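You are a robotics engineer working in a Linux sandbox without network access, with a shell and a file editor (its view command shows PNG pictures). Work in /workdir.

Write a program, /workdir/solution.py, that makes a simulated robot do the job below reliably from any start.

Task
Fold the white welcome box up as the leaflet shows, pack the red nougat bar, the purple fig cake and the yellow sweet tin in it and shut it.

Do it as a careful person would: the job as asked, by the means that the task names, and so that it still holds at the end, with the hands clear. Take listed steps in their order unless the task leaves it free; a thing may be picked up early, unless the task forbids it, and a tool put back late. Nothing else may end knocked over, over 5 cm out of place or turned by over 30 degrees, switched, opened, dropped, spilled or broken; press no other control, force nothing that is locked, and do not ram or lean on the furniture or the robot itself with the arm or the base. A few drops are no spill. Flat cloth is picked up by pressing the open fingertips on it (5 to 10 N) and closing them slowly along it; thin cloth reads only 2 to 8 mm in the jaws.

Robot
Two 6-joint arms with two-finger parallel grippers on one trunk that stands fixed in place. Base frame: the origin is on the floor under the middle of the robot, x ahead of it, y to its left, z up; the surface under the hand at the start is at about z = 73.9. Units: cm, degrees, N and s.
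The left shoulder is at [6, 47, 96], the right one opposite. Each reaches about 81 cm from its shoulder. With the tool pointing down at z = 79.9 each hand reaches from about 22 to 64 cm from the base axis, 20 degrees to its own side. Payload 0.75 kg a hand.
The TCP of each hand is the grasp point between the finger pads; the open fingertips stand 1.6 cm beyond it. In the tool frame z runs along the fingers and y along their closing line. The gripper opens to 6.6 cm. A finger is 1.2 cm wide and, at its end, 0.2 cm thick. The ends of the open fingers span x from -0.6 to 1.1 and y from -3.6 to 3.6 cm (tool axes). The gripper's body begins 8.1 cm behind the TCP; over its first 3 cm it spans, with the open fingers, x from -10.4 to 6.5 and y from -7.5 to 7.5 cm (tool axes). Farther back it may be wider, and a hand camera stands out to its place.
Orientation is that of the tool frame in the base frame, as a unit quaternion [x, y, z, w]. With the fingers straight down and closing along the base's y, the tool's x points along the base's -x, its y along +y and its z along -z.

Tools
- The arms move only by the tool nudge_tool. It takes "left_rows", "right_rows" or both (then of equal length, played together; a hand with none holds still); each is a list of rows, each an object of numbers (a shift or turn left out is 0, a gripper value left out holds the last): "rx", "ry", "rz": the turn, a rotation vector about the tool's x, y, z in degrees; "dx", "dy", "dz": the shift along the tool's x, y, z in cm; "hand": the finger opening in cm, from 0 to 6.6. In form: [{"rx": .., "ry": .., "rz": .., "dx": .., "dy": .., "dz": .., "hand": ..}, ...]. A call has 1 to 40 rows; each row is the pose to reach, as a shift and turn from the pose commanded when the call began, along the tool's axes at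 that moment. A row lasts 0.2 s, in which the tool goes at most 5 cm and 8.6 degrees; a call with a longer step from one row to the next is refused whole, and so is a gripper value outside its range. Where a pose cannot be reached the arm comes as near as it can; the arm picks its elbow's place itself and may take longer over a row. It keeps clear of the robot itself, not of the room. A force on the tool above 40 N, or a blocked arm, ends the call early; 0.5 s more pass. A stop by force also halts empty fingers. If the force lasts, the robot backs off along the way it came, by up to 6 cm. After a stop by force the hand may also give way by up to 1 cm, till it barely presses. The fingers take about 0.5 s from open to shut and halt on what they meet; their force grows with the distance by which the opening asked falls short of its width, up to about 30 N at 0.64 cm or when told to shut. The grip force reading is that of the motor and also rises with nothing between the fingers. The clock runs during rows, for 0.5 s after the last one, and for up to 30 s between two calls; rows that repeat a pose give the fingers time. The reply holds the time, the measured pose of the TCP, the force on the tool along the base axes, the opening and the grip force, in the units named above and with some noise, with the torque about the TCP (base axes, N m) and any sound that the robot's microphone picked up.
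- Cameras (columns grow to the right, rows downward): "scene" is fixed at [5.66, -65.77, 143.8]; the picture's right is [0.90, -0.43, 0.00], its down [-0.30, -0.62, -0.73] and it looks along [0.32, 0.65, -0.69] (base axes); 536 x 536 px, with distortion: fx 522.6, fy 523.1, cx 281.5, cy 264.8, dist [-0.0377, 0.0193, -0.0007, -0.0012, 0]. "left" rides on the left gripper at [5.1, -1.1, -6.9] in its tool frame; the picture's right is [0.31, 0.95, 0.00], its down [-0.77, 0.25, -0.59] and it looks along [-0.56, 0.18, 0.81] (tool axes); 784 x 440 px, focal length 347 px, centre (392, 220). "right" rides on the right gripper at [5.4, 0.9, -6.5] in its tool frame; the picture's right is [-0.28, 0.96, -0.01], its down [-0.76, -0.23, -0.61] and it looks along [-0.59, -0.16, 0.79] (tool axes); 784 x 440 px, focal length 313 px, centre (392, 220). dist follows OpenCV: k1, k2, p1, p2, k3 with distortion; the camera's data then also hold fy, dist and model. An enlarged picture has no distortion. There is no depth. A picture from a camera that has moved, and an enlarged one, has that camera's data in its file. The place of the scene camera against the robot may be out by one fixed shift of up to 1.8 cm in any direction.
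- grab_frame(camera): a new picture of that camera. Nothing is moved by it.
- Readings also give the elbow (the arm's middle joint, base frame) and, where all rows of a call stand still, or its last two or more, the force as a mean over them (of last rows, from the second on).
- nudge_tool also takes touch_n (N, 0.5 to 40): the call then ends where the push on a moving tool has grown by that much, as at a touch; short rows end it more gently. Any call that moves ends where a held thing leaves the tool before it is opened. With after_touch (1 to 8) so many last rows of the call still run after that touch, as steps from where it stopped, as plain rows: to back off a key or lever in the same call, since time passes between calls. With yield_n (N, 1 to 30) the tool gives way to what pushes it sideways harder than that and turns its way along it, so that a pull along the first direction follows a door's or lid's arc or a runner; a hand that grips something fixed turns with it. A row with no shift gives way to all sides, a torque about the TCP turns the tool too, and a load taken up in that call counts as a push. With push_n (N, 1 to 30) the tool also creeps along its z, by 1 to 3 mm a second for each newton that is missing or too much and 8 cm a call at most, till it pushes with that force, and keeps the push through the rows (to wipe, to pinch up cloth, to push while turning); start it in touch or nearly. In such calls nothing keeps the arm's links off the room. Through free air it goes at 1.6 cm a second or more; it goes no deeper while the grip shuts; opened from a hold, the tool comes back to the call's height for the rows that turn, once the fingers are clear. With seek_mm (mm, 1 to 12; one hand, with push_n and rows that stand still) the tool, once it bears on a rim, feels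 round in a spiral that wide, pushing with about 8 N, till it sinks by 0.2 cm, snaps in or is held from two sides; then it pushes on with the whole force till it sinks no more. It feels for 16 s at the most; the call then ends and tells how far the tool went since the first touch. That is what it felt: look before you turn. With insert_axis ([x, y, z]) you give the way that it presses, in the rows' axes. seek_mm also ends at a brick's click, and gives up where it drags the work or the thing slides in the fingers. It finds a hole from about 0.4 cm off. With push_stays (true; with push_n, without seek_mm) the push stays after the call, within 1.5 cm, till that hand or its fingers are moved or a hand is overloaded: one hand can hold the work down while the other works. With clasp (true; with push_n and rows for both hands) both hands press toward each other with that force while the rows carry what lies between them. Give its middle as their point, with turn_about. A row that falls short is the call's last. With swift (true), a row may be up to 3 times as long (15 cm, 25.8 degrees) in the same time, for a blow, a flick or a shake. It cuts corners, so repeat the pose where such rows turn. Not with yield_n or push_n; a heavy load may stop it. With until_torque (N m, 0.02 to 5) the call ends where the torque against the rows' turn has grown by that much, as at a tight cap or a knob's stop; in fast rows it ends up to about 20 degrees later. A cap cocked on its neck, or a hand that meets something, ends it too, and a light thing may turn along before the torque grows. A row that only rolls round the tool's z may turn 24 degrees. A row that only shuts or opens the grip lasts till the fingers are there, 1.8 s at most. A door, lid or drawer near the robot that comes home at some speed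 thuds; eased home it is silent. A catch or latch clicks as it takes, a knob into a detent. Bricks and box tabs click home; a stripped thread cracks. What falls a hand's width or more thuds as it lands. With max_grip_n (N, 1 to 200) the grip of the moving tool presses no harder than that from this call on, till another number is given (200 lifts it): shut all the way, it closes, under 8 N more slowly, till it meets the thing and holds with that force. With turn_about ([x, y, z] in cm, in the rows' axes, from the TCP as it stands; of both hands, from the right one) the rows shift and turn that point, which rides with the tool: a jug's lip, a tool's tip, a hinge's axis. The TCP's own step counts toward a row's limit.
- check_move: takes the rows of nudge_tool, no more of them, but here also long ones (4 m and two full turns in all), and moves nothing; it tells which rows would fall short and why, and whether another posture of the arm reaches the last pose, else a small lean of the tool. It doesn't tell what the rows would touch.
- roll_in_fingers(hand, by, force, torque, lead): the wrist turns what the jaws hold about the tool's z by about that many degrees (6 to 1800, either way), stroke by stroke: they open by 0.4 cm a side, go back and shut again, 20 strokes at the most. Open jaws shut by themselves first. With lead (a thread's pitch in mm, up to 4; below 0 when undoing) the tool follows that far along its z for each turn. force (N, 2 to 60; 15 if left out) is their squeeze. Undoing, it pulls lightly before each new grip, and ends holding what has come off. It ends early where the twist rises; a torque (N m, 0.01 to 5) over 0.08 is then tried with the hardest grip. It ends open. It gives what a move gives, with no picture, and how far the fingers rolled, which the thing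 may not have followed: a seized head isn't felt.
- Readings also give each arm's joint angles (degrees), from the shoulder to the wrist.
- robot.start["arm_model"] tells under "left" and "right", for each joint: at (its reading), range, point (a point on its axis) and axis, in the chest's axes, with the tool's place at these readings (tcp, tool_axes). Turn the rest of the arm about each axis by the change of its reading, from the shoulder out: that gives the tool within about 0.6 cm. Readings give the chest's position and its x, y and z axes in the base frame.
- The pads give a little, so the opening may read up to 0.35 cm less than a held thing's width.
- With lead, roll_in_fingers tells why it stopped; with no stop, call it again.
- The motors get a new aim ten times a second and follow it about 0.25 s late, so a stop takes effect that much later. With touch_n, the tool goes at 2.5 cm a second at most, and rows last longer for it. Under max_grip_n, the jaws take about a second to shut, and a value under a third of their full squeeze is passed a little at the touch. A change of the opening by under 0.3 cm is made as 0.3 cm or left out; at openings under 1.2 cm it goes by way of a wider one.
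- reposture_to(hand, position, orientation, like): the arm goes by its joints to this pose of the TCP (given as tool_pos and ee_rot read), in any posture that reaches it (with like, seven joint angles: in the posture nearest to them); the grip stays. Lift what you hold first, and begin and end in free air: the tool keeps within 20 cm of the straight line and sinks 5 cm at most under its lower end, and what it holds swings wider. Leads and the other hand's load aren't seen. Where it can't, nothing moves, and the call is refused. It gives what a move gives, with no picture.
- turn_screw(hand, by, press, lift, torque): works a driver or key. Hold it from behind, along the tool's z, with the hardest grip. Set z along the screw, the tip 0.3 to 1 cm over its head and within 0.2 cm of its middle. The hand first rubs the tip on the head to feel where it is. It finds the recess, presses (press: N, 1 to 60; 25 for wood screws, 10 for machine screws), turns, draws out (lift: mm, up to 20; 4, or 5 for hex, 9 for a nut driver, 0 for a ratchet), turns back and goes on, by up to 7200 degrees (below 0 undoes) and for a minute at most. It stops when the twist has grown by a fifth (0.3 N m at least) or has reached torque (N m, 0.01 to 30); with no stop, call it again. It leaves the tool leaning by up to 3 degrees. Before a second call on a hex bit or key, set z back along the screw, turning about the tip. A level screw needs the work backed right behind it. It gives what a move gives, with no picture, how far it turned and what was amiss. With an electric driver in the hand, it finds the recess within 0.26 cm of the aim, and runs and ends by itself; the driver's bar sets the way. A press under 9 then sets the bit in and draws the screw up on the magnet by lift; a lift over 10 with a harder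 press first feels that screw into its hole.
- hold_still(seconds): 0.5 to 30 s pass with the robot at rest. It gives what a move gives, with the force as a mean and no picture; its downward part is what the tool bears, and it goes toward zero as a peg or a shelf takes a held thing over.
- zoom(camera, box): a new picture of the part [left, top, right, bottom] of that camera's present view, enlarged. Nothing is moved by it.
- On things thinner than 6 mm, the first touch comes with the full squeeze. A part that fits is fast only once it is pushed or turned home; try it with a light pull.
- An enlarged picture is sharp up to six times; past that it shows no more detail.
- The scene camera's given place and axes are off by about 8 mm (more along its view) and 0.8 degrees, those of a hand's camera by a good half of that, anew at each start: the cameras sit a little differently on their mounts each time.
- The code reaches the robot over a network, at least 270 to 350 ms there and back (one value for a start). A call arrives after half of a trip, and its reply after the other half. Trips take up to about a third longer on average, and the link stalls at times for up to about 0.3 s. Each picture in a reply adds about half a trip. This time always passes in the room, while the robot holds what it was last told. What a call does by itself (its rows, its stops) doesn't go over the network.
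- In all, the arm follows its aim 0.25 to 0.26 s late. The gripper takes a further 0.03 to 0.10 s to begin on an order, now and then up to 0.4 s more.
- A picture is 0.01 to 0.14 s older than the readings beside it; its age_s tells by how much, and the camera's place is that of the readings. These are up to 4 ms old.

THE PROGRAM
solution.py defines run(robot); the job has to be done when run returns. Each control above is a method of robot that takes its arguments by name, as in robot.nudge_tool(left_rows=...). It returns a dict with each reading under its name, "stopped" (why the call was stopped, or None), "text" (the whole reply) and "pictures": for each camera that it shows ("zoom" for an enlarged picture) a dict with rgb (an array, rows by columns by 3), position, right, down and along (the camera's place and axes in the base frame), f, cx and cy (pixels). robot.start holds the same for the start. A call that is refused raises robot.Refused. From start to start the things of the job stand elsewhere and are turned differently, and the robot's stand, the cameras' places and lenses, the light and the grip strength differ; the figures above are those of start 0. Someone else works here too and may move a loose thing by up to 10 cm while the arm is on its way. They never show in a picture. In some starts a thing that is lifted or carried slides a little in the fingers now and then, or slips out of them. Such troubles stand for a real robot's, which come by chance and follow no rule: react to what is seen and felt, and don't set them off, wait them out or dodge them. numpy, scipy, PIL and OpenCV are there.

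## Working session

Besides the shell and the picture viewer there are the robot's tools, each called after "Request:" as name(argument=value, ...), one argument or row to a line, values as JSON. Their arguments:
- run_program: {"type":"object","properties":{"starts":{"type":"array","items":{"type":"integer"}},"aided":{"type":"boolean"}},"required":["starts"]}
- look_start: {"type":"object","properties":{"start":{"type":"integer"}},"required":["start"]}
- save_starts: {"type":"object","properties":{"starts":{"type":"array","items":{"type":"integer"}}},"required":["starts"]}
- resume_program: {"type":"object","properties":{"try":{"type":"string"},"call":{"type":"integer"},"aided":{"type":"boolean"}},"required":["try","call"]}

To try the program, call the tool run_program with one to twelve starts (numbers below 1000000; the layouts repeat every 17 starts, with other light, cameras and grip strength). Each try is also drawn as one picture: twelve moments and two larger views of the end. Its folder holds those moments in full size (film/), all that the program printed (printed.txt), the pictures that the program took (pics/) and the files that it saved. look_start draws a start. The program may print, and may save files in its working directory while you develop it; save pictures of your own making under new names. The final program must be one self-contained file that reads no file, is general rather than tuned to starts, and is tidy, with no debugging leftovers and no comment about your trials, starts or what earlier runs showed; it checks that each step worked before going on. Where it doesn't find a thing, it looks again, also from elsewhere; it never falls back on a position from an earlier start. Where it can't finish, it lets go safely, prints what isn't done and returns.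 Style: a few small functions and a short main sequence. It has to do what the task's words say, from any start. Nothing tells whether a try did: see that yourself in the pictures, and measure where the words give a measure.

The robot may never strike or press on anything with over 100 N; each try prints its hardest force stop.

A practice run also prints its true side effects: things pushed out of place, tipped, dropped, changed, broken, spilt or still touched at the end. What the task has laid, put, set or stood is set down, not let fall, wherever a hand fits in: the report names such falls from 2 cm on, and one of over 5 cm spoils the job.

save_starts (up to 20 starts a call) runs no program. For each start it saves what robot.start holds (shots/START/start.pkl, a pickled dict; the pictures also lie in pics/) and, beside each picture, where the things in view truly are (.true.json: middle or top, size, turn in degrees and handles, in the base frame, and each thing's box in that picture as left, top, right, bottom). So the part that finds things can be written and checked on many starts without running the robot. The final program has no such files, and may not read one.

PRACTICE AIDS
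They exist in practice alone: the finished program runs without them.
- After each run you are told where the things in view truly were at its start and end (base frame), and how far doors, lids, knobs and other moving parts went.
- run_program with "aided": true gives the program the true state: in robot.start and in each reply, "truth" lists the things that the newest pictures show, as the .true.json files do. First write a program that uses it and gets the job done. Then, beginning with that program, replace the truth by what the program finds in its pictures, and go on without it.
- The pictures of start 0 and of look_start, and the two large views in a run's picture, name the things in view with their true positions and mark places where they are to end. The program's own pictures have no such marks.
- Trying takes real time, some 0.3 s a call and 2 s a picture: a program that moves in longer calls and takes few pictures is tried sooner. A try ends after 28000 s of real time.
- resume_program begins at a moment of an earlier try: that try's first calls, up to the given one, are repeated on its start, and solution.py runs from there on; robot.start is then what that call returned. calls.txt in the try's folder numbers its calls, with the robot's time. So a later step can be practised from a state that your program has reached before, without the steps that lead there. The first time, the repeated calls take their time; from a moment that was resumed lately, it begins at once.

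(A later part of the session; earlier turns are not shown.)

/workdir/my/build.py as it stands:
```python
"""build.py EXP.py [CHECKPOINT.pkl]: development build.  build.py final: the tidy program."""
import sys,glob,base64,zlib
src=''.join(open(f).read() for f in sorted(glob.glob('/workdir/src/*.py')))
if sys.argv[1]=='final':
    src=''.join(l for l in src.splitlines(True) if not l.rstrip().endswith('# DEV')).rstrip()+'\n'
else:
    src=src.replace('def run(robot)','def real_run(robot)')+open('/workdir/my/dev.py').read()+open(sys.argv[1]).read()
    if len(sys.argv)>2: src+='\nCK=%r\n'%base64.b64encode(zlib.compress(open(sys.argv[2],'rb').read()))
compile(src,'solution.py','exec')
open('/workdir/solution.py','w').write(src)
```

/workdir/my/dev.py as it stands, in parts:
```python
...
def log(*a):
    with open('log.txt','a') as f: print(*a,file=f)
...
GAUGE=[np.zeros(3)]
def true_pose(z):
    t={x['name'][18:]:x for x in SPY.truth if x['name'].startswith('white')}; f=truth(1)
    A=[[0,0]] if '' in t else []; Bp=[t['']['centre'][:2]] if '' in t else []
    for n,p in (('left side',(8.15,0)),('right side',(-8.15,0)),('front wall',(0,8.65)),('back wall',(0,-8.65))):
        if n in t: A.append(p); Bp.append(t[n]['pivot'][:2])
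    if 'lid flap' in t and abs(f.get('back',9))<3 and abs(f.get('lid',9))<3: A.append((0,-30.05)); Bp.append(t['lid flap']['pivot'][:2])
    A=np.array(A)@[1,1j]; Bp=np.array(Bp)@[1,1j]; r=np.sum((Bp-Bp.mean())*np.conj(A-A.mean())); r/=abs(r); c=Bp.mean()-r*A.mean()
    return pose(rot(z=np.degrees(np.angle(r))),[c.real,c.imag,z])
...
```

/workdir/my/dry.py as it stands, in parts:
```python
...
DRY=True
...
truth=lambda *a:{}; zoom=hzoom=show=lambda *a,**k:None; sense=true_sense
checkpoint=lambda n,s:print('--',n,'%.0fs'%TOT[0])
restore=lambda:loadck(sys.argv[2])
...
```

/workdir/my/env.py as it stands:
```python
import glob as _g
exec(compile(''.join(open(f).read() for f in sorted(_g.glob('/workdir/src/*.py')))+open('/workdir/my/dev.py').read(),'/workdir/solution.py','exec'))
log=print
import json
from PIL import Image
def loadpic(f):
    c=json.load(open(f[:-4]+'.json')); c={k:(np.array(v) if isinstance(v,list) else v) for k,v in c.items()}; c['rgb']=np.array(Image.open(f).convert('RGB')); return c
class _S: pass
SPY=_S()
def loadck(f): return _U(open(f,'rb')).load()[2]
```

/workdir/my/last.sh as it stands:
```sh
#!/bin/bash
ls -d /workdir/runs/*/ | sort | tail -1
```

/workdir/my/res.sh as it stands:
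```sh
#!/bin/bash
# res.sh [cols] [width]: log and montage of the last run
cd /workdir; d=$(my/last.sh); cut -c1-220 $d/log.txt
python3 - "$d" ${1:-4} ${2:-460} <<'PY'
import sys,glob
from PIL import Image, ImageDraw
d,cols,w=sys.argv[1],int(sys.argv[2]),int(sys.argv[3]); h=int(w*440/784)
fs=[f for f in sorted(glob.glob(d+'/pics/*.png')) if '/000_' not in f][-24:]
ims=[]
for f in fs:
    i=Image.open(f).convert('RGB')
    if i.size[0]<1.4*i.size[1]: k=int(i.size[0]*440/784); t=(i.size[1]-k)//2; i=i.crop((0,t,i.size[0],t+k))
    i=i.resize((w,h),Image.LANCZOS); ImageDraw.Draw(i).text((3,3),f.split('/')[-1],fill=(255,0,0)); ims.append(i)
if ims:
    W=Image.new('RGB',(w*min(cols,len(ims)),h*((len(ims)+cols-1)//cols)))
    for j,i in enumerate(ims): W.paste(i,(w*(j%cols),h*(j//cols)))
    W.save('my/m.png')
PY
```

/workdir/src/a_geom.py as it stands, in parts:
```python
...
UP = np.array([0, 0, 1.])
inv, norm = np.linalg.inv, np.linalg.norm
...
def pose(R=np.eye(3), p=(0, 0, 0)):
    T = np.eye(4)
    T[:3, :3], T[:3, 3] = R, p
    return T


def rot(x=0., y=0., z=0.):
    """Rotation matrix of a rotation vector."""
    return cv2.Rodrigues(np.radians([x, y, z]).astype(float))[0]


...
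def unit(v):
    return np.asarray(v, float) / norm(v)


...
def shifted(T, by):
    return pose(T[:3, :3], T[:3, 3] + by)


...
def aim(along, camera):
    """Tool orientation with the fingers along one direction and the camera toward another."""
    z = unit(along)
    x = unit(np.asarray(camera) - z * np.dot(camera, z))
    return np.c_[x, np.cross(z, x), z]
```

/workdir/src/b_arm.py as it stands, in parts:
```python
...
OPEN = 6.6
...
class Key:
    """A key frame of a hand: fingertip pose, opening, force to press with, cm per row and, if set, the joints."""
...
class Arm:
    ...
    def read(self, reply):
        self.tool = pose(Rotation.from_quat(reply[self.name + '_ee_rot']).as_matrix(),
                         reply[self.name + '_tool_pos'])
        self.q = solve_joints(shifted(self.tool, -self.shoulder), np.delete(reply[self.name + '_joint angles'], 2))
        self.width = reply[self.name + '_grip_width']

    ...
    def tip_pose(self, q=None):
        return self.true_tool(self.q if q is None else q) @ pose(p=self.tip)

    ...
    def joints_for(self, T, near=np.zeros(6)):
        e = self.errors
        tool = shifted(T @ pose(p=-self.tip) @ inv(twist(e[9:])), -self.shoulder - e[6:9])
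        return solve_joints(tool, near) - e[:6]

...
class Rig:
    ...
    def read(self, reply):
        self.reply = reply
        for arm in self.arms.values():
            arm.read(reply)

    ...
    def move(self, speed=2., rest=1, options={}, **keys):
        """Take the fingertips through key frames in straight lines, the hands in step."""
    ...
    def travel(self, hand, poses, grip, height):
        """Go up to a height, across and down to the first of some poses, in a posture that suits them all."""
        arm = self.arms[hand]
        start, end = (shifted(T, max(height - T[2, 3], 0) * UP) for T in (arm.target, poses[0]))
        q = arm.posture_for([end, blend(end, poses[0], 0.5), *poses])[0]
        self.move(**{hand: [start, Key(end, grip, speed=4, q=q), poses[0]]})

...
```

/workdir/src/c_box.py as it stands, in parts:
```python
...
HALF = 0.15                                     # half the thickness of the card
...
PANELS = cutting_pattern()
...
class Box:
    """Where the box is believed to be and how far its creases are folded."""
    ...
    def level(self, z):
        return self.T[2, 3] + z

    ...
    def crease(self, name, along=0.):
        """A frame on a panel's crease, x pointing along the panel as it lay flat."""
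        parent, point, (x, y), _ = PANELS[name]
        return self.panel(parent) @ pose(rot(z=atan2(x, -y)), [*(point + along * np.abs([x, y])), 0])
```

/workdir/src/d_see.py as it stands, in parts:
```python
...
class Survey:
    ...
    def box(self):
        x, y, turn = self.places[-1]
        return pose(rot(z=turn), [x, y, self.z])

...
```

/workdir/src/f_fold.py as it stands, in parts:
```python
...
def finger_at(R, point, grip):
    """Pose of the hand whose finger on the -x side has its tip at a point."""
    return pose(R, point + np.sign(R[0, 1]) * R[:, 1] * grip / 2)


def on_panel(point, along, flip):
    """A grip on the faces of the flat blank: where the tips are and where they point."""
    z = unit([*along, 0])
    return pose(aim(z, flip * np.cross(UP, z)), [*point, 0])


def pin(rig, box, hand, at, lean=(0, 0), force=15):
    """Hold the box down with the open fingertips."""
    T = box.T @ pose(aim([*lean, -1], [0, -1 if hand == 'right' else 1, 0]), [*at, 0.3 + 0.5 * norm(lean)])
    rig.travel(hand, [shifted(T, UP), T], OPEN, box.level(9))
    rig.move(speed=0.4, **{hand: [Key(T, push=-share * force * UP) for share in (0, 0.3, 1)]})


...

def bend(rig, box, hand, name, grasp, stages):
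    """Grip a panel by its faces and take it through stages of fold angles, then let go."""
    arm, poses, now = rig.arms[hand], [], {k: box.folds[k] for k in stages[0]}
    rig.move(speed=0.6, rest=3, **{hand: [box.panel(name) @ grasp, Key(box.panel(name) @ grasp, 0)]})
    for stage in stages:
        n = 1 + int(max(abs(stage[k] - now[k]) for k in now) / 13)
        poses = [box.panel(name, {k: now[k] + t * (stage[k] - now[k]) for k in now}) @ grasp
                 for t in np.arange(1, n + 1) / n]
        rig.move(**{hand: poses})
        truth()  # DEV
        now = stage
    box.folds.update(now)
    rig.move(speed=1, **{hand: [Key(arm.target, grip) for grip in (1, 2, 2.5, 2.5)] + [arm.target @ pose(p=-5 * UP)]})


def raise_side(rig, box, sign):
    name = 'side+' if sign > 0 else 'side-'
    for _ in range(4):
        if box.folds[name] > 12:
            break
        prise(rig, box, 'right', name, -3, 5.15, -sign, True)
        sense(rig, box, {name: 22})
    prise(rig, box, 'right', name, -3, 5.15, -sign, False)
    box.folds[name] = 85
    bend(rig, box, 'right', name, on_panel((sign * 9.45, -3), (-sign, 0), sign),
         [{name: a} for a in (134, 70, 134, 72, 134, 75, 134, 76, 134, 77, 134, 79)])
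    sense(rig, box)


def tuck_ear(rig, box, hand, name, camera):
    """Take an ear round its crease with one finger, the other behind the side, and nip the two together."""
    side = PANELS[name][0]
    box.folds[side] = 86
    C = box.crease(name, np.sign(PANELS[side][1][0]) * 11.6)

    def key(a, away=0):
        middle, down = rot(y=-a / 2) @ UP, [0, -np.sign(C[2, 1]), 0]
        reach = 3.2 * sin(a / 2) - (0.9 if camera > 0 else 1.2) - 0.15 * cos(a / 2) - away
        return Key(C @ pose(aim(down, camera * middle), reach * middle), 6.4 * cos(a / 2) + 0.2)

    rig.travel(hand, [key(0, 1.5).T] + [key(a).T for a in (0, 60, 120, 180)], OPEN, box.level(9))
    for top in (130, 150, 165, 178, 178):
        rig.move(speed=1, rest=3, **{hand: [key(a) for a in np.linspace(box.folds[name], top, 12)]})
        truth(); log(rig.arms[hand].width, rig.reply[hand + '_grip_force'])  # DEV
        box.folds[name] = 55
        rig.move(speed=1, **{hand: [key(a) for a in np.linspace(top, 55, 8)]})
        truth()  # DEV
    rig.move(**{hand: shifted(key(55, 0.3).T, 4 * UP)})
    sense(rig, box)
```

Request:
resume_program(
  try="008_start11",
  call=63,
  aided=true,
)

```text
start 11: the program ran to its end; ended at 157 s after 15 calls; force stops 1, the hardest at 40 N; side effects: gift left side is still touched; picture: runs/028_start11/film.png
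truly, at the start (base frame, cm): white welcome box middle [31.9, -5.5, 73.8], turned -180.0 degrees; red nougat bar middle [23.4, 24.8, 74.6], turned -79.0 degrees; white welcome box inside top [31.9, -5.7, 74.0], turned -180.0 degrees; purple fig cake middle [32.1, 43.4, 74.7], turned -91.0 degrees; yellow sweet tin middle [33.0, 29.5, 74.7], turned 93.0 degrees; white welcome box left side middle [42.6, -5.5, 73.8], turned to -0.0 degrees (shut 90.0, open 0.0); white welcome box front wall middle [31.9, 5.7, 73.8], turned to -0.0 degrees (shut 90.0, open 0.0); white welcome box left front ear middle [42.6, 5.7, 73.8], turned to -0.0 degrees (shut 90.0, open 0.0); white welcome box wall top middle [31.9, 8.6, 73.8], turned to -0.0 degrees (shut 90.0, open 0.0); white welcome box back wall middle [31.9, -16.8, 73.8], turned to -0.0 degrees (shut 90.0, open 0.0); white welcome box right side middle [21.2, -5.5, 73.8], turned to -0.0 degrees (shut 90.0, open 0.0); white welcome box left back ear middle [42.6, -16.7, 73.8], turned to 0.0 degrees (shut 90.0, open 0.0); white welcome box inner wall middle [31.9, 11.4, 73.8], turned to -0.0 degrees (shut 90.0, open 0.0); white welcome box right front ear middle [21.2, 5.7, 73.8], turned to -0.0 degrees (shut 90.0, open 0.0); tennis ball middle [55.2, 31.5, 77.4], turned 118.0 degrees; white welcome box right back ear middle [21.2, -16.7, 73.8], turned to 0.0 degrees (shut 90.0, open 0.0)
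truly, at the end (base frame, cm): white welcome box middle [29.2, -4.7, 73.8], turned -179.0 degrees; red nougat bar middle [23.4, 24.8, 74.6], turned -79.0 degrees; white welcome box inside top [29.2, -4.8, 74.0], turned -179.0 degrees; purple fig cake middle [32.1, 43.4, 74.7], turned -91.0 degrees; yellow sweet tin middle [33.0, 29.5, 74.7], turned 93.0 degrees; white welcome box left side middle [39.9, -4.4, 74.1], turned to 4.9 degrees (shut 90.0, open 0.0); white welcome box left back ear middle [40.1, -15.6, 74.1], turned to 0.0 degrees (shut 90.0, open 0.0); white welcome box back wall middle [29.5, -15.9, 73.9], turned to 0.2 degrees (shut 90.0, open 0.0); white welcome box left front ear middle [39.7, 6.8, 74.1], turned to 0.0 degrees (shut 90.0, open 0.0); white welcome box left lid wing middle [39.4, -26.7, 73.9], turned to 0.0 degrees (shut 90.0, open 0.0); white welcome box front wall middle [29.0, 6.6, 73.9], turned to 0.3 degrees (shut 90.0, open 0.0); white welcome box lid middle [29.7, -26.6, 73.9], turned to -0.3 degrees (shut 90.0, open 0.0); white welcome box right side middle [18.5, -4.9, 73.9], turned to 0.0 degrees (shut 90.0, open 0.0); white welcome box right back ear middle [18.8, -16.0, 73.9], turned to 0.0 degrees (shut 90.0, open 0.0); white welcome box wall top middle [28.9, 9.5, 73.9], turned to 0.0 degrees (shut 90.0, open 0.0); white welcome box inner wall middle [28.9, 12.3, 73.9], turned to 0.0 degrees (shut 90.0, open 0.0)
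truly, parts that move: white welcome box left side turns from 90 (shut) to 0 (open) degrees: -0 at the start, -0 to 23.7 on the way, 4.9 at the end; white welcome box front wall turns from 90 (shut) to 0 (open) degrees: -0 at the start, -0 to 0.3 on the way, 0.3 at the end; white welcome box left front ear turns from 90 (shut) to 0 (open) degrees: -0 at the start, -0 to -0 on the way, 0 at the end; white welcome box wall top turns from 90 (shut) to 0 (open) degrees: -0 at the start, -0 to -0 on the way, 0 at the end; white welcome box back wall turns from 90 (shut) to 0 (open) degrees: -0 at the start, -0 to 0.5 on the way, 0.2 at the end; white welcome box right side turns from 90 (shut) to 0 (open) degrees: -0 at the start, -0 to -0 on the way, 0 at the end; white welcome box left back ear turns from 90 (shut) to 0 (open) degrees: 0 at the start, 0 to 0 on the way, 0 at the end; white welcome box inner wall turns from 90 (shut) to 0 (open) degrees: -0 at the start, -0 to -0 on the way, 0 at the end
```

```bash
cd /workdir && my/res.sh
```

```text
   TRUTH #64 0s [31.9, -5.5, 73.8] 0.0 0 
   slid [(-1.48, 0.71), (5.08, 0.04)] tilt -5.8 6.59 0.4 [12.4, 9.6, -1.8] phi -0.0 [30.98 -5.58]
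   press [(-1.48, 0.31), (5.09, -0.01)] tilt -2.8 6.58 0.1 [4.9, 3.9, 17.5] phi 0.0 [30.98 -5.58]
   close [(-1.13, 0.35), (5.1, -0.0)] tilt -3.2 6.24 5.8 [6.2, -5.1, 17.2] phi -0.0 [30.44 -5.62]
   roll [(-0.75, 0.33), (5.03, 0.63)] tilt 3.0 5.79 1.7 [11.6, 4.4, 22.0] phi 6.9 [29.28 -5.6 ]
   roll [(-0.79, 0.35), (4.86, 1.38)] tilt 10.3 5.74 8.2 [10.0, 2.7, 25.3] phi 15.4 [29.28 -5.6 ]
   roll [(-0.77, 0.37), (4.63, 2.08)] tilt 17.6 5.66 18.3 [4.1, -2.9, 30.8] phi 23.7 [29.24 -5.58]
   roll [(0.26, 0.33), (4.49, 2.31)] tilt 25.1 4.67 0.2 [-0.2, -5.3, 30.7] phi 1.9 [28.62 -5.56]
   roll [(0.22, 0.36), (4.15, 2.82)] tilt 32.0 4.64 0.0 [2.5, -5.2, 23.9] phi 2.2 [28.64 -4.88]
   roll [(0.19, 0.31), (3.76, 3.17)] tilt 38.7 4.58 0.0 [-1.3, -10.4, 35.3] phi 2.3 [28.64 -4.66]
   !! 76 stopped in row 4 (right hand): the force on the tool passed its limit at 40 N (the readings are from after the stop); the commanded pose is now the measured one
)]); st('roll')
    ~~~~~~~~^^^^^^^^^^^^^^^^^^^^^^^^^^^^^^^^^^^^^^^^^^^^^^^^^^^^^^^^^^^^^^^^^^^^^^^^^^^^^^^^^^^^^^^^^^^^^^^^^^^^^^^^^^
  File "solution.py", line 275, in move
    self.send({h: [(self.arms[h].aim_at(q, push), grip) for q, push, grip in rows[1:] + rows[-1:] * rest]
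    ~~~~~~~~~^^^^^^^^^^^^^^^^^^^^^^^^^^^^^^^^^^^^^^^^^^^^^^^^^^^^^^^^^^^^^^^^^^^^^^^^^^^^^^^^^^^^^^^^^^^^
               for h, rows in plan.items()}, options)
               ^^^^^^^^^^^^^^^^^^^^^^^^^^^^^^^^^^^^^^
  File "solution.py", line 294, in send
    played = played[self.play(hands, played[:40], options):]
                    ~~~~~~~~~^^^^^^^^^^^^^^^^^^^^^^^^^^^^^
  File "solution.py", line 311, in play
    raise Failed(reason)
<run_path>.Failed: stopped in row 4 (right hand): the force on the tool passed its limit at 40 N (the readings are from after the stop); the commanded pose is now the measured one

   TRUTH #78 157s [29.2, -4.7, 73.8] 1.0 0 side+=5
```

```bash
cd /workdir && python3 - <<'E'
s=open('src/f_fold.py').read()
i=s.index('def pin'); j=s.index('def bend')
s=s[:i]+'''def pin(rig, box, hand, at, lean=(0, 0), camera=(0, 1), force=15):
    """Hold the box down with the open fingertips."""
    T = box.T @ pose(aim([*lean, -1], [*camera, 0]), [*at, HALF + 0.5 * norm(lean)])
    rig.travel(hand, [shifted(T, UP), T], OPEN, box.level(9))
    rig.move(speed=0.4, **{hand: [Key(T, push=-share * force * UP) for share in (0, 0.3, 1)]})


def sweep(rig, box, hand, name, along, length, facing):
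    """Raise a flat panel: one finger pushes against its cut edge and takes it round the crease."""
    R, grip = rot(y=7) @ aim(-UP, [0, facing, 0]), 4

    def key(a, depth, force=0., out=0., down=0., aside=0.):
        C = box.crease(name, along + aside)
        tip = rot(y=-a) @ [length - depth * (a > 90), 0, -HALF] + [out, 0, -depth * (a <= 90)]
        tip[2] = max(tip[2], -HALF)
        return Key(C @ finger_at(R, tip, -grip), grip, -force * C[:3, :3] @ rot(y=-a * (depth == 0))[:, 0] - down * UP)

    def st(tag):  # DEV
        arm = rig.arms[hand]; M = inv(box.crease(name, along)) @ arm.tip_pose()  # DEV
        log(tag, max((M @ [0, s * arm.width / 2, 0, 1] for s in (1, -1)), key=lambda p: p[0])[:3], rig.reply[hand + '_contact_force']); truth()  # DEV

    rig.travel(hand, [shifted(key(0, 0, out=0.6).T, UP), key(135, 1.5).T], grip, box.level(8))
    rig.move(speed=0.3, **{hand: [key(0, 0, 0, 0.6), key(0, 0, 0, 0.6, 5), key(0, 0, 4, 0, 5), key(0, 0, 8, 0, 6), key(0, 0, 12, 0, 6)]})
    st('push')  # DEV
    for a in (10, 25, 40, 55):
        rig.move(speed=0.4, **{hand: [key(b, 0, 12) for b in (a - 10, a - 5, a)]})
        st(a)  # DEV
    rig.move(speed=1, **{hand: [key(45, 0, 6), key(30, 0, 0, 0.5), key(15, 2, 0, 0.6)]})
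    st('rest')  # DEV
    back = 20
    for _ in range(5):
        rig.move(speed=1, **{hand: [key(a, 1.6, 3 * (a < 60), down=3 * (a > 120), aside=-3) for a in np.linspace(back, 138, 12)]})
        st('top')  # DEV
        back = 62
        rig.move(speed=1, **{hand: [key(a, 1.6, aside=-3) for a in np.linspace(138, back, 7)]})
        st('back')  # DEV
    rig.move(**{hand: shifted(rig.arms[hand].target, 5 * UP)})


'''+s[j:]
i=s.index('def raise_side'); j=s.index('def tuck_ear')
s=s[:i]+'''def raise_side(rig, box, sign):
    name = 'side+' if sign > 0 else 'side-'
    pin(rig, box, 'left', (-2.5 * sign, 3), (0, -0.45), (0, -1), 24)
    rig.move(left=Key(rig.arms['left'].target, push=-24 * UP + 6 * sign * box.T[:3, 0]))
    sense(rig, box)
    sweep(rig, box, 'right', name, -1, 5.15, sign)
    sense(rig, box)
    rig.move(left=[rig.arms['left'].target, shifted(rig.arms['left'].target, 8 * UP), shifted(rig.arms['left'].target, [0, 12, 8])])


'''+s[j:]
open('src/f_fold.py','w').write(s)
E
cat > my/e6.py <<'E'
def main(robot):
    rig,sv=restore(); box=Box(sv.box); GAUGE[0]=np.array([-.54,0,0])
    for a in rig.arms.values(): a.tip=a.tip+[0,0,.15]
    def drag(x,y):
        pin(rig,box,'right',(0,-4),force=4); T=pose(p=[x,y,box.T[2,3]]); K=T@inv(box.T)@rig.arms['right'].target
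        rig.move(speed=1,right=[Key(K,push=-4*UP),K,shifted(K,8*UP),shifted(K,[0,-10,8])]); box.T=T; sense(rig,box)
    raise_side(rig,box,1)
    drag(36,-6)
    raise_side(rig,box,-1)
    drag(33.8,-3)
    checkpoint('sides',(rig,sv,box))
E
python3 my/dry.py my/e6.py runs/008_start11/ck_cal.pkl -v 2>&1 | grep '^[a-z_]*>\|Error\|Fail' | awk '!s[$0]++'
```

```text
raise_side>pin>travel l 22  [[-59, 41, 91, -27, 28, -134]]
raise_side>pin l 6  [[-59, 42, 91, -28, 27, -133]]
raise_side>sweep>travel r 20 leaf=1.4 [[46, 57, 55, 4, 70, 133]]
raise_side>sweep r 10 leaf=1.1 [[46, 57, 57, 5, 68, 133]]
raise_side>sweep r 6 leaf=1.7 [[46, 56, 58, 5, 69, 133]]
raise_side>sweep r 7 leaf=2.1 [[46, 54, 59, 5, 70, 133]]
raise_side>sweep r 7  [[47, 51, 61, 5, 70, 134]]
raise_side>sweep r 7  [[48, 49, 63, 5, 69, 134]]
raise_side>sweep r 7 leaf=1.2 [[46, 57, 56, 4, 69, 133]]
raise_side>sweep r 16 hands=2.2 leaf=1.4 [[50, 40, 85, 5, 57, 135]]
raise_side>sweep r 10 hands=2.2 [[46, 45, 74, 5, 63, 132]]
raise_side>sweep r 13 hands=2.2 [[50, 40, 85, 5, 57, 135]]
raise_side>sweep r 4  [[46, 41, 72, 4, 69, 133]]
drag>pin>travel r 9  [[56, 36, 97, -1, 44, 145]]
drag>pin r 6  [[56, 37, 97, -1, 43, 145]]
raise_side>pin>travel l 11  [[-50, 50, 72, -26, 41, -129]]
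raise_side>pin l 6  [[-50, 51, 72, -26, 40, -128]]
raise_side>sweep>travel r 11 plat=-0.4 [[69, 33, 103, -11, 39, 166]]
raise_side>sweep r 10 plat=-0.6 [[69, 35, 103, -11, 38, 165]]
raise_side>sweep r 6 plat=0.0 [[69, 33, 103, -11, 39, 165]]
raise_side>sweep r 7 plat=0.1 [[68, 32, 102, -10, 41, 164]]
raise_side>sweep r 7 plat=0.7 [[67, 31, 101, -10, 42, 163]]
raise_side>sweep r 7 plat=1.4 [[66, 30, 100, -10, 44, 161]]
raise_side>sweep r 7 plat=-0.5 [[69, 34, 103, -11, 37, 166]]
raise_side>sweep r 16 hands=2.2 plat=-0.3 [[58, 32, 100, -9, 41, 153]]
raise_side>sweep r 10 hands=2.2 plat=2.6 [[64, 28, 107, -10, 39, 160]]
raise_side>sweep r 13 hands=2.2 plat=2.6 [[58, 32, 100, -9, 41, 153]]
raise_side>sweep r 4 plat=2.8 [[64, 22, 106, -9, 47, 158]]
drag>pin>travel r 9  [[51, 39, 90, -1, 48, 140]]
drag>pin r 6  [[51, 40, 90, -1, 47, 140]]
```

```bash
cd /workdir && python3 - <<'E'
s=open('src/f_fold.py').read()
s=s.replace("R, grip = rot(y=7) @ aim(-UP, [0, facing, 0]), 4","R = rot(y=5.5) @ aim(-UP, [0, facing, 0])")
s=s.replace("        C = box.crease(name, along + aside)\n","        C, grip = box.crease(name, along + aside), np.interp(a, [60, 135], [OPEN, 3.5])\n")
s=s.replace("key(135, 1.5).T], grip,","key(135, 1.5).T], OPEN,")
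open('src/f_fold.py','w').write(s)
E
sed -i 's/drag(36,-6)/drag(37,-6)/' my/e6.py
python3 my/dry.py my/e6.py runs/008_start11/ck_cal.pkl 2>&1 | grep '^[a-z_]*>\|Error\|Fail' | awk '!s[$0]++' | grep 'hands\|Fail\|=-\|=0'; python3 my/build.py my/e6.py runs/008_start11/ck_cal.pkl
```

```text
raise_side>sweep r 7 hands=2.4 
raise_side>sweep r 7 hands=1.8 
raise_side>sweep r 7 hands=2.2 leaf=2.8 
raise_side>sweep r 16 hands=2.2 leaf=3.0 
raise_side>sweep r 8 hands=2.2 
raise_side>sweep r 13 hands=2.2 
raise_side>sweep r 7 hands=2.4 plat=3.0 
raise_side>sweep r 7 hands=2.2 plat=2.0 
raise_side>sweep r 16 hands=2.2 plat=2.2 
```

Request:
resume_program(
  try="008_start11",
  call=63,
  aided=true,
)

```text
start 11: the program ran to its end; ended at 274 s after 58 calls; force stops 0; side effects: none; picture: runs/029_start11/film.png
truly, at the start (base frame, cm): white welcome box middle [31.9, -5.5, 73.8], turned -180.0 degrees; red nougat bar middle [23.4, 24.8, 74.6], turned -79.0 degrees; white welcome box inside top [31.9, -5.7, 74.0], turned -180.0 degrees; purple fig cake middle [32.1, 43.4, 74.7], turned -91.0 degrees; yellow sweet tin middle [33.0, 29.5, 74.7], turned 93.0 degrees; white welcome box left side middle [42.6, -5.5, 73.8], turned to -0.0 degrees (shut 90.0, open 0.0); white welcome box front wall middle [31.9, 5.7, 73.8], turned to -0.0 degrees (shut 90.0, open 0.0); white welcome box left front ear middle [42.6, 5.7, 73.8], turned to -0.0 degrees (shut 90.0, open 0.0); white welcome box wall top middle [31.9, 8.6, 73.8], turned to -0.0 degrees (shut 90.0, open 0.0); white welcome box back wall middle [31.9, -16.8, 73.8], turned to -0.0 degrees (shut 90.0, open 0.0); white welcome box right side middle [21.2, -5.5, 73.8], turned to -0.0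 degrees (shut 90.0, open 0.0); white welcome box left back ear middle [42.6, -16.7, 73.8], turned to 0.0 degrees (shut 90.0, open 0.0); white welcome box inner wall middle [31.9, 11.4, 73.8], turned to -0.0 degrees (shut 90.0, open 0.0); white welcome box right front ear middle [21.2, 5.7, 73.8], turned to -0.0 degrees (shut 90.0, open 0.0); tennis ball middle [55.2, 31.5, 77.4], turned 118.0 degrees; white welcome box right back ear middle [21.2, -16.7, 73.8], turned to 0.0 degrees (shut 90.0, open 0.0)
truly, at the end (base frame, cm): white welcome box middle [34.8, -5.7, 73.9], turned 177.0 degrees; red nougat bar middle [23.4, 24.8, 74.6], turned -79.0 degrees; white welcome box inside top [34.8, -5.9, 74.0], turned 177.0 degrees; purple fig cake middle [32.1, 43.4, 74.7], turned -91.0 degrees; yellow sweet tin middle [33.0, 29.5, 74.7], turned 93.0 degrees; white welcome box inner wall middle [35.8, 11.2, 73.9], turned to -0.0 degrees (shut 90.0, open 0.0); white welcome box wall top middle [35.6, 8.4, 73.9], turned to -0.0 degrees (shut 90.0, open 0.0); white welcome box front wall middle [35.4, 5.5, 73.9], turned to 0.0 degrees (shut 90.0, open 0.0); white welcome box left front ear middle [46.1, 4.9, 73.9], turned to 0.0 degrees (shut 90.0, open 0.0); white welcome box right front ear middle [24.8, 6.2, 73.9], turned to 0.0 degrees (shut 90.0, open 0.0); white welcome box back wall middle [34.1, -16.9, 73.8], turned to -0.0 degrees (shut 90.0, open 0.0); white welcome box left side middle [45.5, -6.3, 73.9], turned to 0.8 degrees (shut 90.0, open 0.0); white welcome box right back ear middle [23.5, -16.2, 73.9], turned to 0.0 degrees (shut 90.0, open 0.0); white welcome box lid middle [33.5, -27.6, 73.8], turned to 0.0 degrees (shut 90.0, open 0.0); white welcome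 box left back ear middle [44.8, -17.5, 73.9], turned to 0.0 degrees (shut 90.0, open 0.0); white welcome box right side middle [24.1, -5.1, 73.9], turned to 0.0 degrees (shut 90.0, open 0.0)
truly, parts that move: white welcome box left side turns from 90 (shut) to 0 (open) degrees: -0 at the start, -0 to 13.6 on the way, 0.8 at the end; white welcome box front wall turns from 90 (shut) to 0 (open) degrees: -0 at the start, -0 to -0 on the way, 0 at the end; white welcome box left front ear turns from 90 (shut) to 0 (open) degrees: -0 at the start, -0 to -0 on the way, 0 at the end; white welcome box wall top turns from 90 (shut) to 0 (open) degrees: -0 at the start, -0 to -0 on the way, -0 at the end; white welcome box back wall turns from 90 (shut) to 0 (open) degrees: -0 at the start, -0 to -0 on the way, -0 at the end; white welcome box right side turns from 90 (shut) to 0 (open) degrees: -0 at the start, -0 to -0 on the way, 0 at the end; white welcome box left back ear turns from 90 (shut) to 0 (open) degrees: 0 at the start, 0 to 0 on the way, 0 at the end; white welcome box inner wall turns from 90 (shut) to 0 (open) degrees: -0 at the start, -0 to -0 on the way, -0 at the end
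```

```bash
cd /workdir && my/res.sh
```

```text
   TRUTH #68 139s [31.9, -5.7, 73.8] 0.0 0 
push [ 4.95 -0.23 -0.15] [24.5, 11.2, 0.0]
   TRUTH #71 148s [31.8, -5.7, 73.8] 0.0 0 
10 [ 4.79 -0.47  0.51] [25.5, 10.6, -6.6]
   TRUTH #72 150s [31.7, -5.8, 73.8] -1.0 0 side+=7
25 [ 4.38 -1.01  1.1 ] [25.1, 10.7, -5.6]
   TRUTH #73 153s [31.4, -6.0, 73.8] -3.0 0 side+=14
40 [-0.06  1.22  1.2 ] [9.4, 11.9, -6.2]
   TRUTH #74 155s [31.3, -6.0, 73.8] -3.0 0 
55 [-0.33  0.69  1.97] [11.0, 13.5, -5.7]
   TRUTH #75 157s [31.3, -6.0, 73.8] -3.0 0 
rest [ 5.51  0.04 -0.14] [-8.7, -9.3, 4.0]
   TRUTH #76 159s [31.3, -6.0, 73.8] -3.0 0 
top [-2.66 -3.17  2.22] [2.2, 2.4, 2.0]
   TRUTH #77 163s [31.3, -6.0, 73.8] -4.0 0 
back [ 2.54 -3.05  2.87] [-8.5, -7.9, 2.1]
   TRUTH #78 166s [31.3, -6.0, 73.8] -3.0 0 
top [-2.59 -3.1   2.29] [2.4, 2.3, 2.7]
   TRUTH #79 169s [31.3, -6.0, 73.8] -3.0 0 
back [ 2.46 -2.96  2.82] [-8.0, -8.7, 2.3]
   TRUTH #80 172s [31.3, -6.0, 73.8] -3.0 0 
top [-2.52 -3.12  2.44] [-0.1, 0.4, 2.9]
   TRUTH #81 175s [31.3, -6.0, 73.8] -3.0 0 
back [ 2.5  -2.99  2.8 ] [-8.2, -8.3, 2.0]
   TRUTH #82 178s [31.3, -6.0, 73.8] -3.0 0 
top [-2.57 -3.06  2.39] [0.6, 0.0, 3.0]
   TRUTH #83 181s [31.3, -6.0, 73.8] -3.0 0 
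back [ 2.5  -2.97  2.83] [-8.6, -7.8, 1.9]
   TRUTH #84 184s [31.3, -6.0, 73.8] -3.0 0 
top [-2.61 -3.08  2.46] [0.8, -0.6, 3.0]
   TRUTH #85 188s [31.3, -6.0, 73.8] -3.0 0 
back [ 2.49 -2.96  2.85] [-7.8, -9.0, 1.5]
   TRUTH #86 190s [31.3, -6.0, 73.8] -3.0 0 
   TRUTH #88 192s [31.3, -6.0, 73.8] -3.0 0 
   TRUTH #93 206s [34.9, -5.5, 73.9] -3.0 0 
   TRUTH #97 213s [34.9, -5.6, 73.8] -3.0 0 
push [5.79 0.13 5.65] [-0.6, -0.9, 3.2]
   TRUTH #99 217s [34.8, -5.6, 73.8] -3.0 0 
10 [ 5.76 -0.07  6.46] [0.3, 2.6, -6.0]
   TRUTH #100 219s [34.8, -5.6, 73.8] -3.0 0 
25 [5.81 0.21 7.28] [0.6, 2.3, -7.1]
   TRUTH #101 222s [34.8, -5.5, 73.8] -3.0 0 
40 [5.82 0.23 8.14] [0.1, 0.6, -5.9]
   TRUTH #102 224s [34.8, -5.5, 73.8] -3.0 0 
55 [5.68 0.25 8.64] [0.0, 1.2, -7.2]
   TRUTH #103 226s [34.8, -5.5, 73.8] -3.0 0 
rest [ 7.79 -0.1   8.22] [3.0, 7.9, -1.5]
   TRUTH #104 227s [34.8, -5.5, 73.8] -3.0 0 
top [-0.39  2.21 11.28] [-4.4, -6.9, 1.9]
   TRUTH #105 231s [34.8, -5.5, 73.8] -3.0 0 
back [ 4.57  2.62 11.33] [4.7, 9.5, -1.7]
   TRUTH #106 234s [34.8, -5.5, 73.8] -3.0 0 
top [-0.26  2.21 11.25] [-4.0, -7.8, 2.1]
   TRUTH #107 237s [34.8, -5.5, 73.8] -3.0 0 
back [ 4.52  2.46 11.4 ] [3.0, 8.0, -1.4]
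   TRUTH #108 240s [34.7, -5.5, 73.8] -3.0 0 
top [-0.27  2.21 11.26] [-4.7, -7.7, 1.9]
   TRUTH #109 243s [34.7, -5.5, 73.8] -3.0 0 
back [ 4.47  2.51 11.37] [4.7, 9.1, -2.2]
   TRUTH #110 246s [34.7, -5.5, 73.8] -3.0 0 
top [-0.4   2.16 11.28] [-3.6, -7.5, 1.2]
   TRUTH #111 250s [34.7, -5.5, 73.8] -4.0 0 
back [ 4.48  2.44 11.55] [3.2, 8.0, -0.6]
   TRUTH #112 252s [34.7, -5.5, 73.8] -4.0 0 
top [-0.41  2.1  11.32] [-3.7, -5.9, 1.6]
   TRUTH #113 256s [34.7, -5.5, 73.8] -4.0 0 
back [ 4.48  2.4  11.59] [2.2, 5.0, -1.2]
   TRUTH #114 258s [34.7, -5.5, 73.8] -4.0 0 
   TRUTH #116 260s [34.7, -5.5, 73.8] -4.0 0 
   TRUTH #121 274s [34.8, -5.7, 73.9] -3.0 0 
CHECKPOINT sides call 121 time 273.8
   TRUTH #121 274s [34.8, -5.7, 73.9] -3.0 0 
```

```bash
cd /workdir
python3 - <<'E'
s=open('src/f_fold.py').read()
i=s.index('def sweep'); j=s.index('def bend')
s=s[:i]+'''def pinch(C, R, tilt, back, width, grip, force, z=HALF):
    """Key frame of a hand with one fingertip behind a crease and the other toward the panel's edge."""
    return Key(C @ finger_at(rot(y=-tilt) @ R, [-back, 0, z + 0.5 * abs(R[2, 0])], width), grip, -force * UP)


def prise(rig, box, name):
    """Get a flat side up, hand over hand: each presses on the floor with one finger and lifts with the other."""
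    sign = np.sign(PANELS[name][1][0])
    C, apart = box.crease(name, -5.5), pose(p=[0, sign * 11.5, 0])
    R, L = aim(-UP, [0, sign, 0]), aim([0, -0.4 * sign, -1], [0, -sign, 0])

    def st(tag):  # DEV
        if DRY: return  # DEV
        b = Box(shifted(true_pose(box.T[2, 3]), GAUGE[0]))  # DEV
        log(tag, *[f"{h[0]} {np.array(sorted((inv(b.crease(name)) @ a.tip_pose() @ [0, s * a.width / 2, 0, 1])[[0, 2]].tolist() for s in (1, -1))).ravel()} w={a.width} F={rig.reply[h + '_grip_force']}" for h, a in rig.arms.items()], 'phi', truth(1).get(name), b.T[:2, 3])  # DEV

    rig.travel('right', [pinch(C, R, -6, 0.9, OPEN, OPEN, 0, 1.5).T], OPEN, box.level(8))
    rig.move(speed=0.3, right=[pinch(C, R, -6, back, OPEN, OPEN, force, 0.5)
                               for back, force in ((0.9, 0), (0.9, 5), (2.4, 4))])
    C = C @ pose(p=[(inv(C) @ rig.arms['right'].tip_pose())[0, 3] + OPEN / 2 - 5.1, 0, 0])
    D = C @ apart
    rig.move(speed=0.3, right=[pinch(C, R, -3, 1.55, OPEN, OPEN, force) for force in (6, 12, 21)])
    rig.travel('left', [pinch(D, L, tilt, 1.05, OPEN, OPEN, 0, 1).T for tilt in (-1, 36)], OPEN, box.level(8))
    rig.move(speed=0.3, left=[pinch(D, L, -1, 1.05, OPEN, OPEN, force) for force in (0, 4, 10, 20)])
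    st('down')  # DEV
    rig.move(speed=0.3, right=[pinch(C, R, tilt, 1.5, 6.5, 6.15, 21) for tilt in (-3, -3, -3, -3, 5)])
    st('lift')  # DEV
    rig.move(rest=3, left=[pinch(D, L, -1, 1.05, width, grip, 20) for width, grip in ((6.3, 6.2), (6.1, 5.75))])
    st('take')  # DEV
    rig.move(speed=0.5, right=[pinch(C, R, tilt, 1.4, OPEN, OPEN, 18) for tilt in (5, 3, 0)],
             left=[pinch(D, L, tilt, 1 - tilt / 90, 6.05 - tilt / 55, 5.75 - 0.31 * (tilt // 13), 20)
                   for tilt in range(0, 37, 3)])
    st('roll')  # DEV
    rig.move(speed=0.5, right=[pinch(C, R, 0, 1.4, width, width, 18) for width in (6, 5.4, 4.8, 4.2, 3.6, 3, 2.5)])
    st('shut')  # DEV
    out = pinch(D, L, 30, 1, 5.5, OPEN, 0, 1)
    rig.move(left=[Key(rig.arms['left'].target), out, shifted(out.T, 6 * UP), shifted(out.T, [0, 10, 8])],
             right=[Key(rig.arms['right'].target), pinch(C, R, 0, 1.4, 2.5, 2.5, 0, 1)])
    st('off')  # DEV
    box.T = C @ inv(box.crease(name, -5.5)) @ box.T


'''+s[j:]
i=s.index('def raise_side'); j=s.index('def tuck_ear')
s=s[:i]+'''def raise_side(rig, box, sign):
    name = 'side+' if sign > 0 else 'side-'
    sense(rig, box)
    prise(rig, box, name)
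    box.folds[name] = 88
    bend(rig, box, 'right', name, on_panel((sign * 9.45, -5.5), (-sign, 0), -sign),
         [{name: a} for a in (134, 72, 134, 75, 134, 77, 134, 78, 134, 80)])
    sense(rig, box)


'''+s[j:]
open('src/f_fold.py','w').write(s)
s=open('my/e6.py').read()
s=s.replace("rig.move(speed=1,right=[Key(K,push=-4*UP),K,","rig.move(speed=1,right=[Key(K,push=-4*UP+1.5*unit((T-box.T)[:3,3])),K,")
s=s.replace("    raise_side(rig,box,1)","    drag(31,-3)\n    raise_side(rig,box,1)").replace('drag(37,-6)','drag(38,-4)')
open('my/e6.py','w').write(s)
E
python3 my/dry.py my/e6.py runs/008_start11/ck_cal.pkl -v 2>&1 | awk '!s[$0]++' | grep -v 'bend r 1[0-3] '
```

```text
drag>pin>travel r 21  [[56, 36, 97, -1, 44, 145]]
drag>pin r 6  [[56, 37, 97, -1, 43, 145]]
drag r 23  [[50, 18, 111, -1, 47, 139]]
raise_side>prise>travel r 11  [[46, 50, 69, 4, 63, 133]]
raise_side>prise r 11  [[47, 49, 73, 4, 60, 134]]
raise_side>prise r 5  [[48, 48, 76, 2, 56, 136]]
raise_side>prise>travel l 21 hands=1.7 [[-44, 46, 80, -27, 41, -122]]
raise_side>prise l 7 hands=1.7 [[-44, 47, 80, -27, 40, -121]]
raise_side>prise r 8 hands=1.7 [[50, 44, 82, -6, 48, 143]]
raise_side>prise l 5 hands=1.7 [[-45, 47, 81, -28, 40, -121]]
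Traceback (most recent call last):
  File "/workdir/my/dry.py", line 59, in <module>
    try: main(None)
         ~~~~^^^^^^
  File "<string>", line 8, in main
  File "/workdir/solution.py", line 744, in raise_side
    box.folds[side] = 86
  File "/workdir/solution.py", line 713, in prise
    rig.move(**{hand: shifted(rig.arms[hand].target, 5 * UP)})
    ~~~~~~~~^^^^^^^^^^^^^^^^^^^^^^^^^^^^^^^^^^^^^^^^^^^^^^^^^^
  File "/workdir/solution.py", line 274, in move
    raise Failed(f'the {h} arm cannot reach a pose')
Failed: the left arm cannot reach a pose

time [32.6]
```

```bash
cd /workdir && cat > /tmp/t.py <<'E'
exec(open('/workdir/my/env.py').read())
rig,sv=loadck('runs/008_start11/ck_cal.pkl')
for name,sign,xy in (('side+',1,(30.3,-3)),('side-',-1,(38.5,-4))):
  box=Box(pose(p=[*xy,sv.z]))
  for h,al,ln,cam in (('left',6,-.4,-1),('left',6,-.2,-1),('right',-6,.4,1),('right',-6,.2,1)):
    D=box.crease(name,al); L=aim([0,ln*sign,-1],[0,cam*sign,0]); a=rig.arms[h]; q=np.zeros(6); o=[]
    for t in (0,12,24,36,45):
        q=a.joints_for(pinch(D,L,t,1,6,6,0).T,q); o.append(np.round(q[2:]).astype(int).tolist())
    print(name,h,ln,o)
E
python3 /tmp/t.py
```

```text
side+ left -0.4 [[81, -27, 39, -121], [90, -16, 24, -129], [97, 21, 12, -163], [103, 89, 15, 130], [106, 109, 25, 111]]
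side+ left -0.2 [[71, -12, 50, -136], [81, 1, 37, -147], [89, 26, 28, -170], [95, 59, 28, 158], [98, 79, 33, 137]]
side+ right 0.4 [[95, 30, 31, 106], [104, 25, 16, 109], [111, -33, 1, 165], [116, 50, -18, 81], [119, 45, -31, 86]]
side+ right 0.2 [[88, 11, 40, 125], [97, -3, 26, 138], [104, -36, 17, 171], [110, -82, 20, -143], [113, -101, 29, -123]]
side- left -0.4 [[101, -29, 25, -129], [94, -38, 40, -122], [86, -43, 54, -121], [77, -48, 67, -122], [70, -51, 77, -125]]
side- left -0.2 [[92, -11, 38, -147], [84, -24, 51, -137], [76, -32, 64, -132], [65, -38, 78, -131], [56, -42, 88, -133]]
side- right 0.4 [[118, 44, 17, 101], [112, 43, 32, 103], [105, 44, 47, 105], [97, 45, 61, 107], [90, 46, 71, 110]]
side- right 0.2 [[111, 13, 26, 134], [105, 24, 40, 123], [97, 30, 54, 118], [88, 34, 68, 117], [81, 37, 78, 118]]
```

```bash
cd /workdir && python3 - <<'E'
s=open('src/f_fold.py').read()
s=s.replace("aim([0, -0.4 * sign, -1], [0, -sign, 0])","aim([0, -0.3 * sign, -1], [0, sign, 0])")
s=s.replace("-5.5), pose(p=[0, sign * 11.5, 0])","-6.5), pose(p=[0, sign * 13, 0])")
i=s.index("    out = pinch(D"); j=s.index("def bend")
s=s[:i]+'''    rig.move(speed=1, left=[pinch(D, L, 36, 0.6, 5.4, None, 0), pinch(D, L, 30, 1, 5.4, 5.4, 0, 1), pinch(D, L, 0, 1.4, 3, 3, 0, 1.2)])
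    out = pinch(C, R, 0, 1.4, 3.5, 3.5, 0, 1)
    rig.move(right=[Key(rig.arms['right'].target), out, shifted(out.T, [0, -6, 6]), shifted(out.T, [0, -18, 8])])
    st('off')  # DEV
    box.T = C @ inv(box.crease(name, -6.5)) @ box.T


'''+s[j:]
s=s.replace("bend(rig, box, 'right', name, on_panel((sign * 9.45, -5.5), (-sign, 0), -sign),","bend(rig, box, 'left', name, on_panel((sign * 9.45, 3), (-sign, 0), -sign),")
s=s.replace("134, 80)])\n","134, 80)])\n    rig.move(left=shifted(rig.arms['left'].target, [0, 15, 2]))\n")
open('src/f_fold.py','w').write(s)
E
python3 my/dry.py my/e6.py runs/008_start11/ck_cal.pkl -v 2>&1 | awk '!s[$0]++' | grep -v 'drag'
```

```text
raise_side>prise>travel r 10  [[45, 49, 71, 4, 62, 132]]
raise_side>prise r 11  [[46, 48, 75, 4, 58, 133]]
raise_side>prise r 5  [[47, 46, 78, 2, 55, 135]]
raise_side>prise>travel l 21 hands=2.0 [[-45, 48, 75, -21, 47, 52]]
raise_side>prise l 7 hands=1.5 [[-45, 49, 75, -21, 46, 52]]
raise_side>prise r 8 hands=1.0 [[50, 43, 85, -6, 46, 142]]
raise_side>prise l 5 hands=1.0 [[-46, 48, 75, -21, 46, 52]]
raise_side>prise rl 16 hands=1.1 [[48, 45, 80, -1, 52, 137], [-58, 40, 99, 69, 20, -31]]
raise_side>prise r 8 hands=2.0 [[50, 43, 85, -1, 49, 139]]
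raise_side>prise l 14 hands=2.0 [[-48, 45, 81, -20, 43, 50]]
raise_side>prise r 15 hands=0.9 [[31, 16, 113, -1, 48, 120]]
raise_side>bend l 10 body=2.4front ear+ [[-53, 61, 46, -5, 74, 34]]
raise_side>bend l 9 table=2.1 body=2.1floor [[-69, 52, 79, 55, 49, -23]]
Traceback (most recent call last):
  File "/workdir/my/dry.py", line 59, in <module>
    try: main(None)
         ~~~~^^^^^^
  File "<string>", line 8, in main
  File "/workdir/solution.py", line 746, in raise_side
    def key(a, away=0):
  File "/workdir/solution.py", line 734, in bend
    rig.move(left=Key(rig.arms['left'].target, push=-24 * UP + 6 * sign * box.T[:3, 0]))
        ^^^^^^^^^^^^^^^^^^^^^^^^^
  File "/workdir/solution.py", line 274, in move
    raise Failed(f'the {h} arm cannot reach a pose')
Failed: the left arm cannot reach a pose

time [52.20000000000001]
```

```bash
cd /workdir && python3 - <<'E'
s=open('src/f_fold.py').read()
s=s.replace("aim([0, -0.3 * sign, -1]","aim([0, -0.42 * sign, -1]")
s=s.replace("shifted(out.T, [0, -6, 6])","shifted(out.T, [0, -4, 1]), shifted(out.T, [0, -9, 6])")
s=s.replace("on_panel((sign * 9.45, 3), (-sign, 0), -sign)","on_panel((sign * 9.55, 2), (-sign, -0.25), -sign)")
open('src/f_fold.py','w').write(s)
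E
python3 my/dry.py my/e6.py runs/008_start11/ck_cal.pkl 2>&1 | awk '!s[$0]++' | grep -v 'drag'; python3 my/build.py my/e6.py runs/008_start11/ck_cal.pkl
```

```text
raise_side>prise l 7 hands=2.6 
raise_side>prise r 8 hands=2.1 
raise_side>prise l 5 hands=2.1 
raise_side>prise rl 20 hands=2.2 left pitch=9 
raise_side>prise l 22  left pitch=10 
raise_side>prise r 15 hands=2.8 
raise_side>bend l 12 body=1.5front ear+ 
raise_side>bend l 12 table=1.8 body=1.8floor 
raise_side>bend l 14 table=2.6 body=2.0front ear+ left room=5 [-46.  65.  42. -27.  76.  45.] 
raise_side>bend l 14 table=1.8 body=1.8floor 
raise_side>bend l 14 table=2.6 body=2.1front ear+ 
raise_side>bend l 14 table=2.5 body=2.1front ear+ 
raise_side>bend l 14 table=2.5 body=2.0front ear+ 
raise_side>bend l 10 body=2.1front ear+ 
raise_side>prise>travel r 10 plat=2.8 
raise_side>prise r 11 plat=2.8 
raise_side>prise rl 14 hands=2.2 
raise_side>bend l 12 body=1.5front ear- 
Traceback (most recent call last):
  File "/workdir/my/dry.py", line 59, in <module>
    try: main(None)
         ~~~~^^^^^^
  File "<string>", line 10, in main
  File "/workdir/solution.py", line 746, in raise_side
    def key(a, away=0):
  File "/workdir/solution.py", line 734, in bend
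    rig.move(left=Key(rig.arms['left'].target, push=-24 * UP + 6 * sign * box.T[:3, 0]))
        ^^^^^^^^^^^^^^^^^^^^^^^^^
  File "/workdir/solution.py", line 274, in move
    raise Failed(f'the {h} arm cannot reach a pose')
Failed: the left arm cannot reach a pose

time [140.40000000000003]
```

```bash
cd /workdir && sed -i 's/drag(31,-3)/drag(31,-1)/; s/drag(38,-4)/drag(37.5,0)/' my/e6.py && python3 my/dry.py my/e6.py runs/008_start11/ck_cal.pkl 2>&1 | awk '!s[$0]++' | grep 'room\|Fail\|=-\|=0\|time'; python3 my/build.py my/e6.py runs/008_start11/ck_cal.pkl
```

```text
raise_side>bend l 9 table=1.8 body=1.8floor left room=4 [-43.  66.  50. -44.  88.  48.] 
raise_side>bend l 12 table=1.8 body=1.8floor left room=4 [-43.  66.  50. -44.  88.  48.] 
raise_side>bend l 11 table=1.8 body=1.8floor left room=4 [-43.  66.  50. -44.  88.  48.] 
time [192.50000000000009]
```

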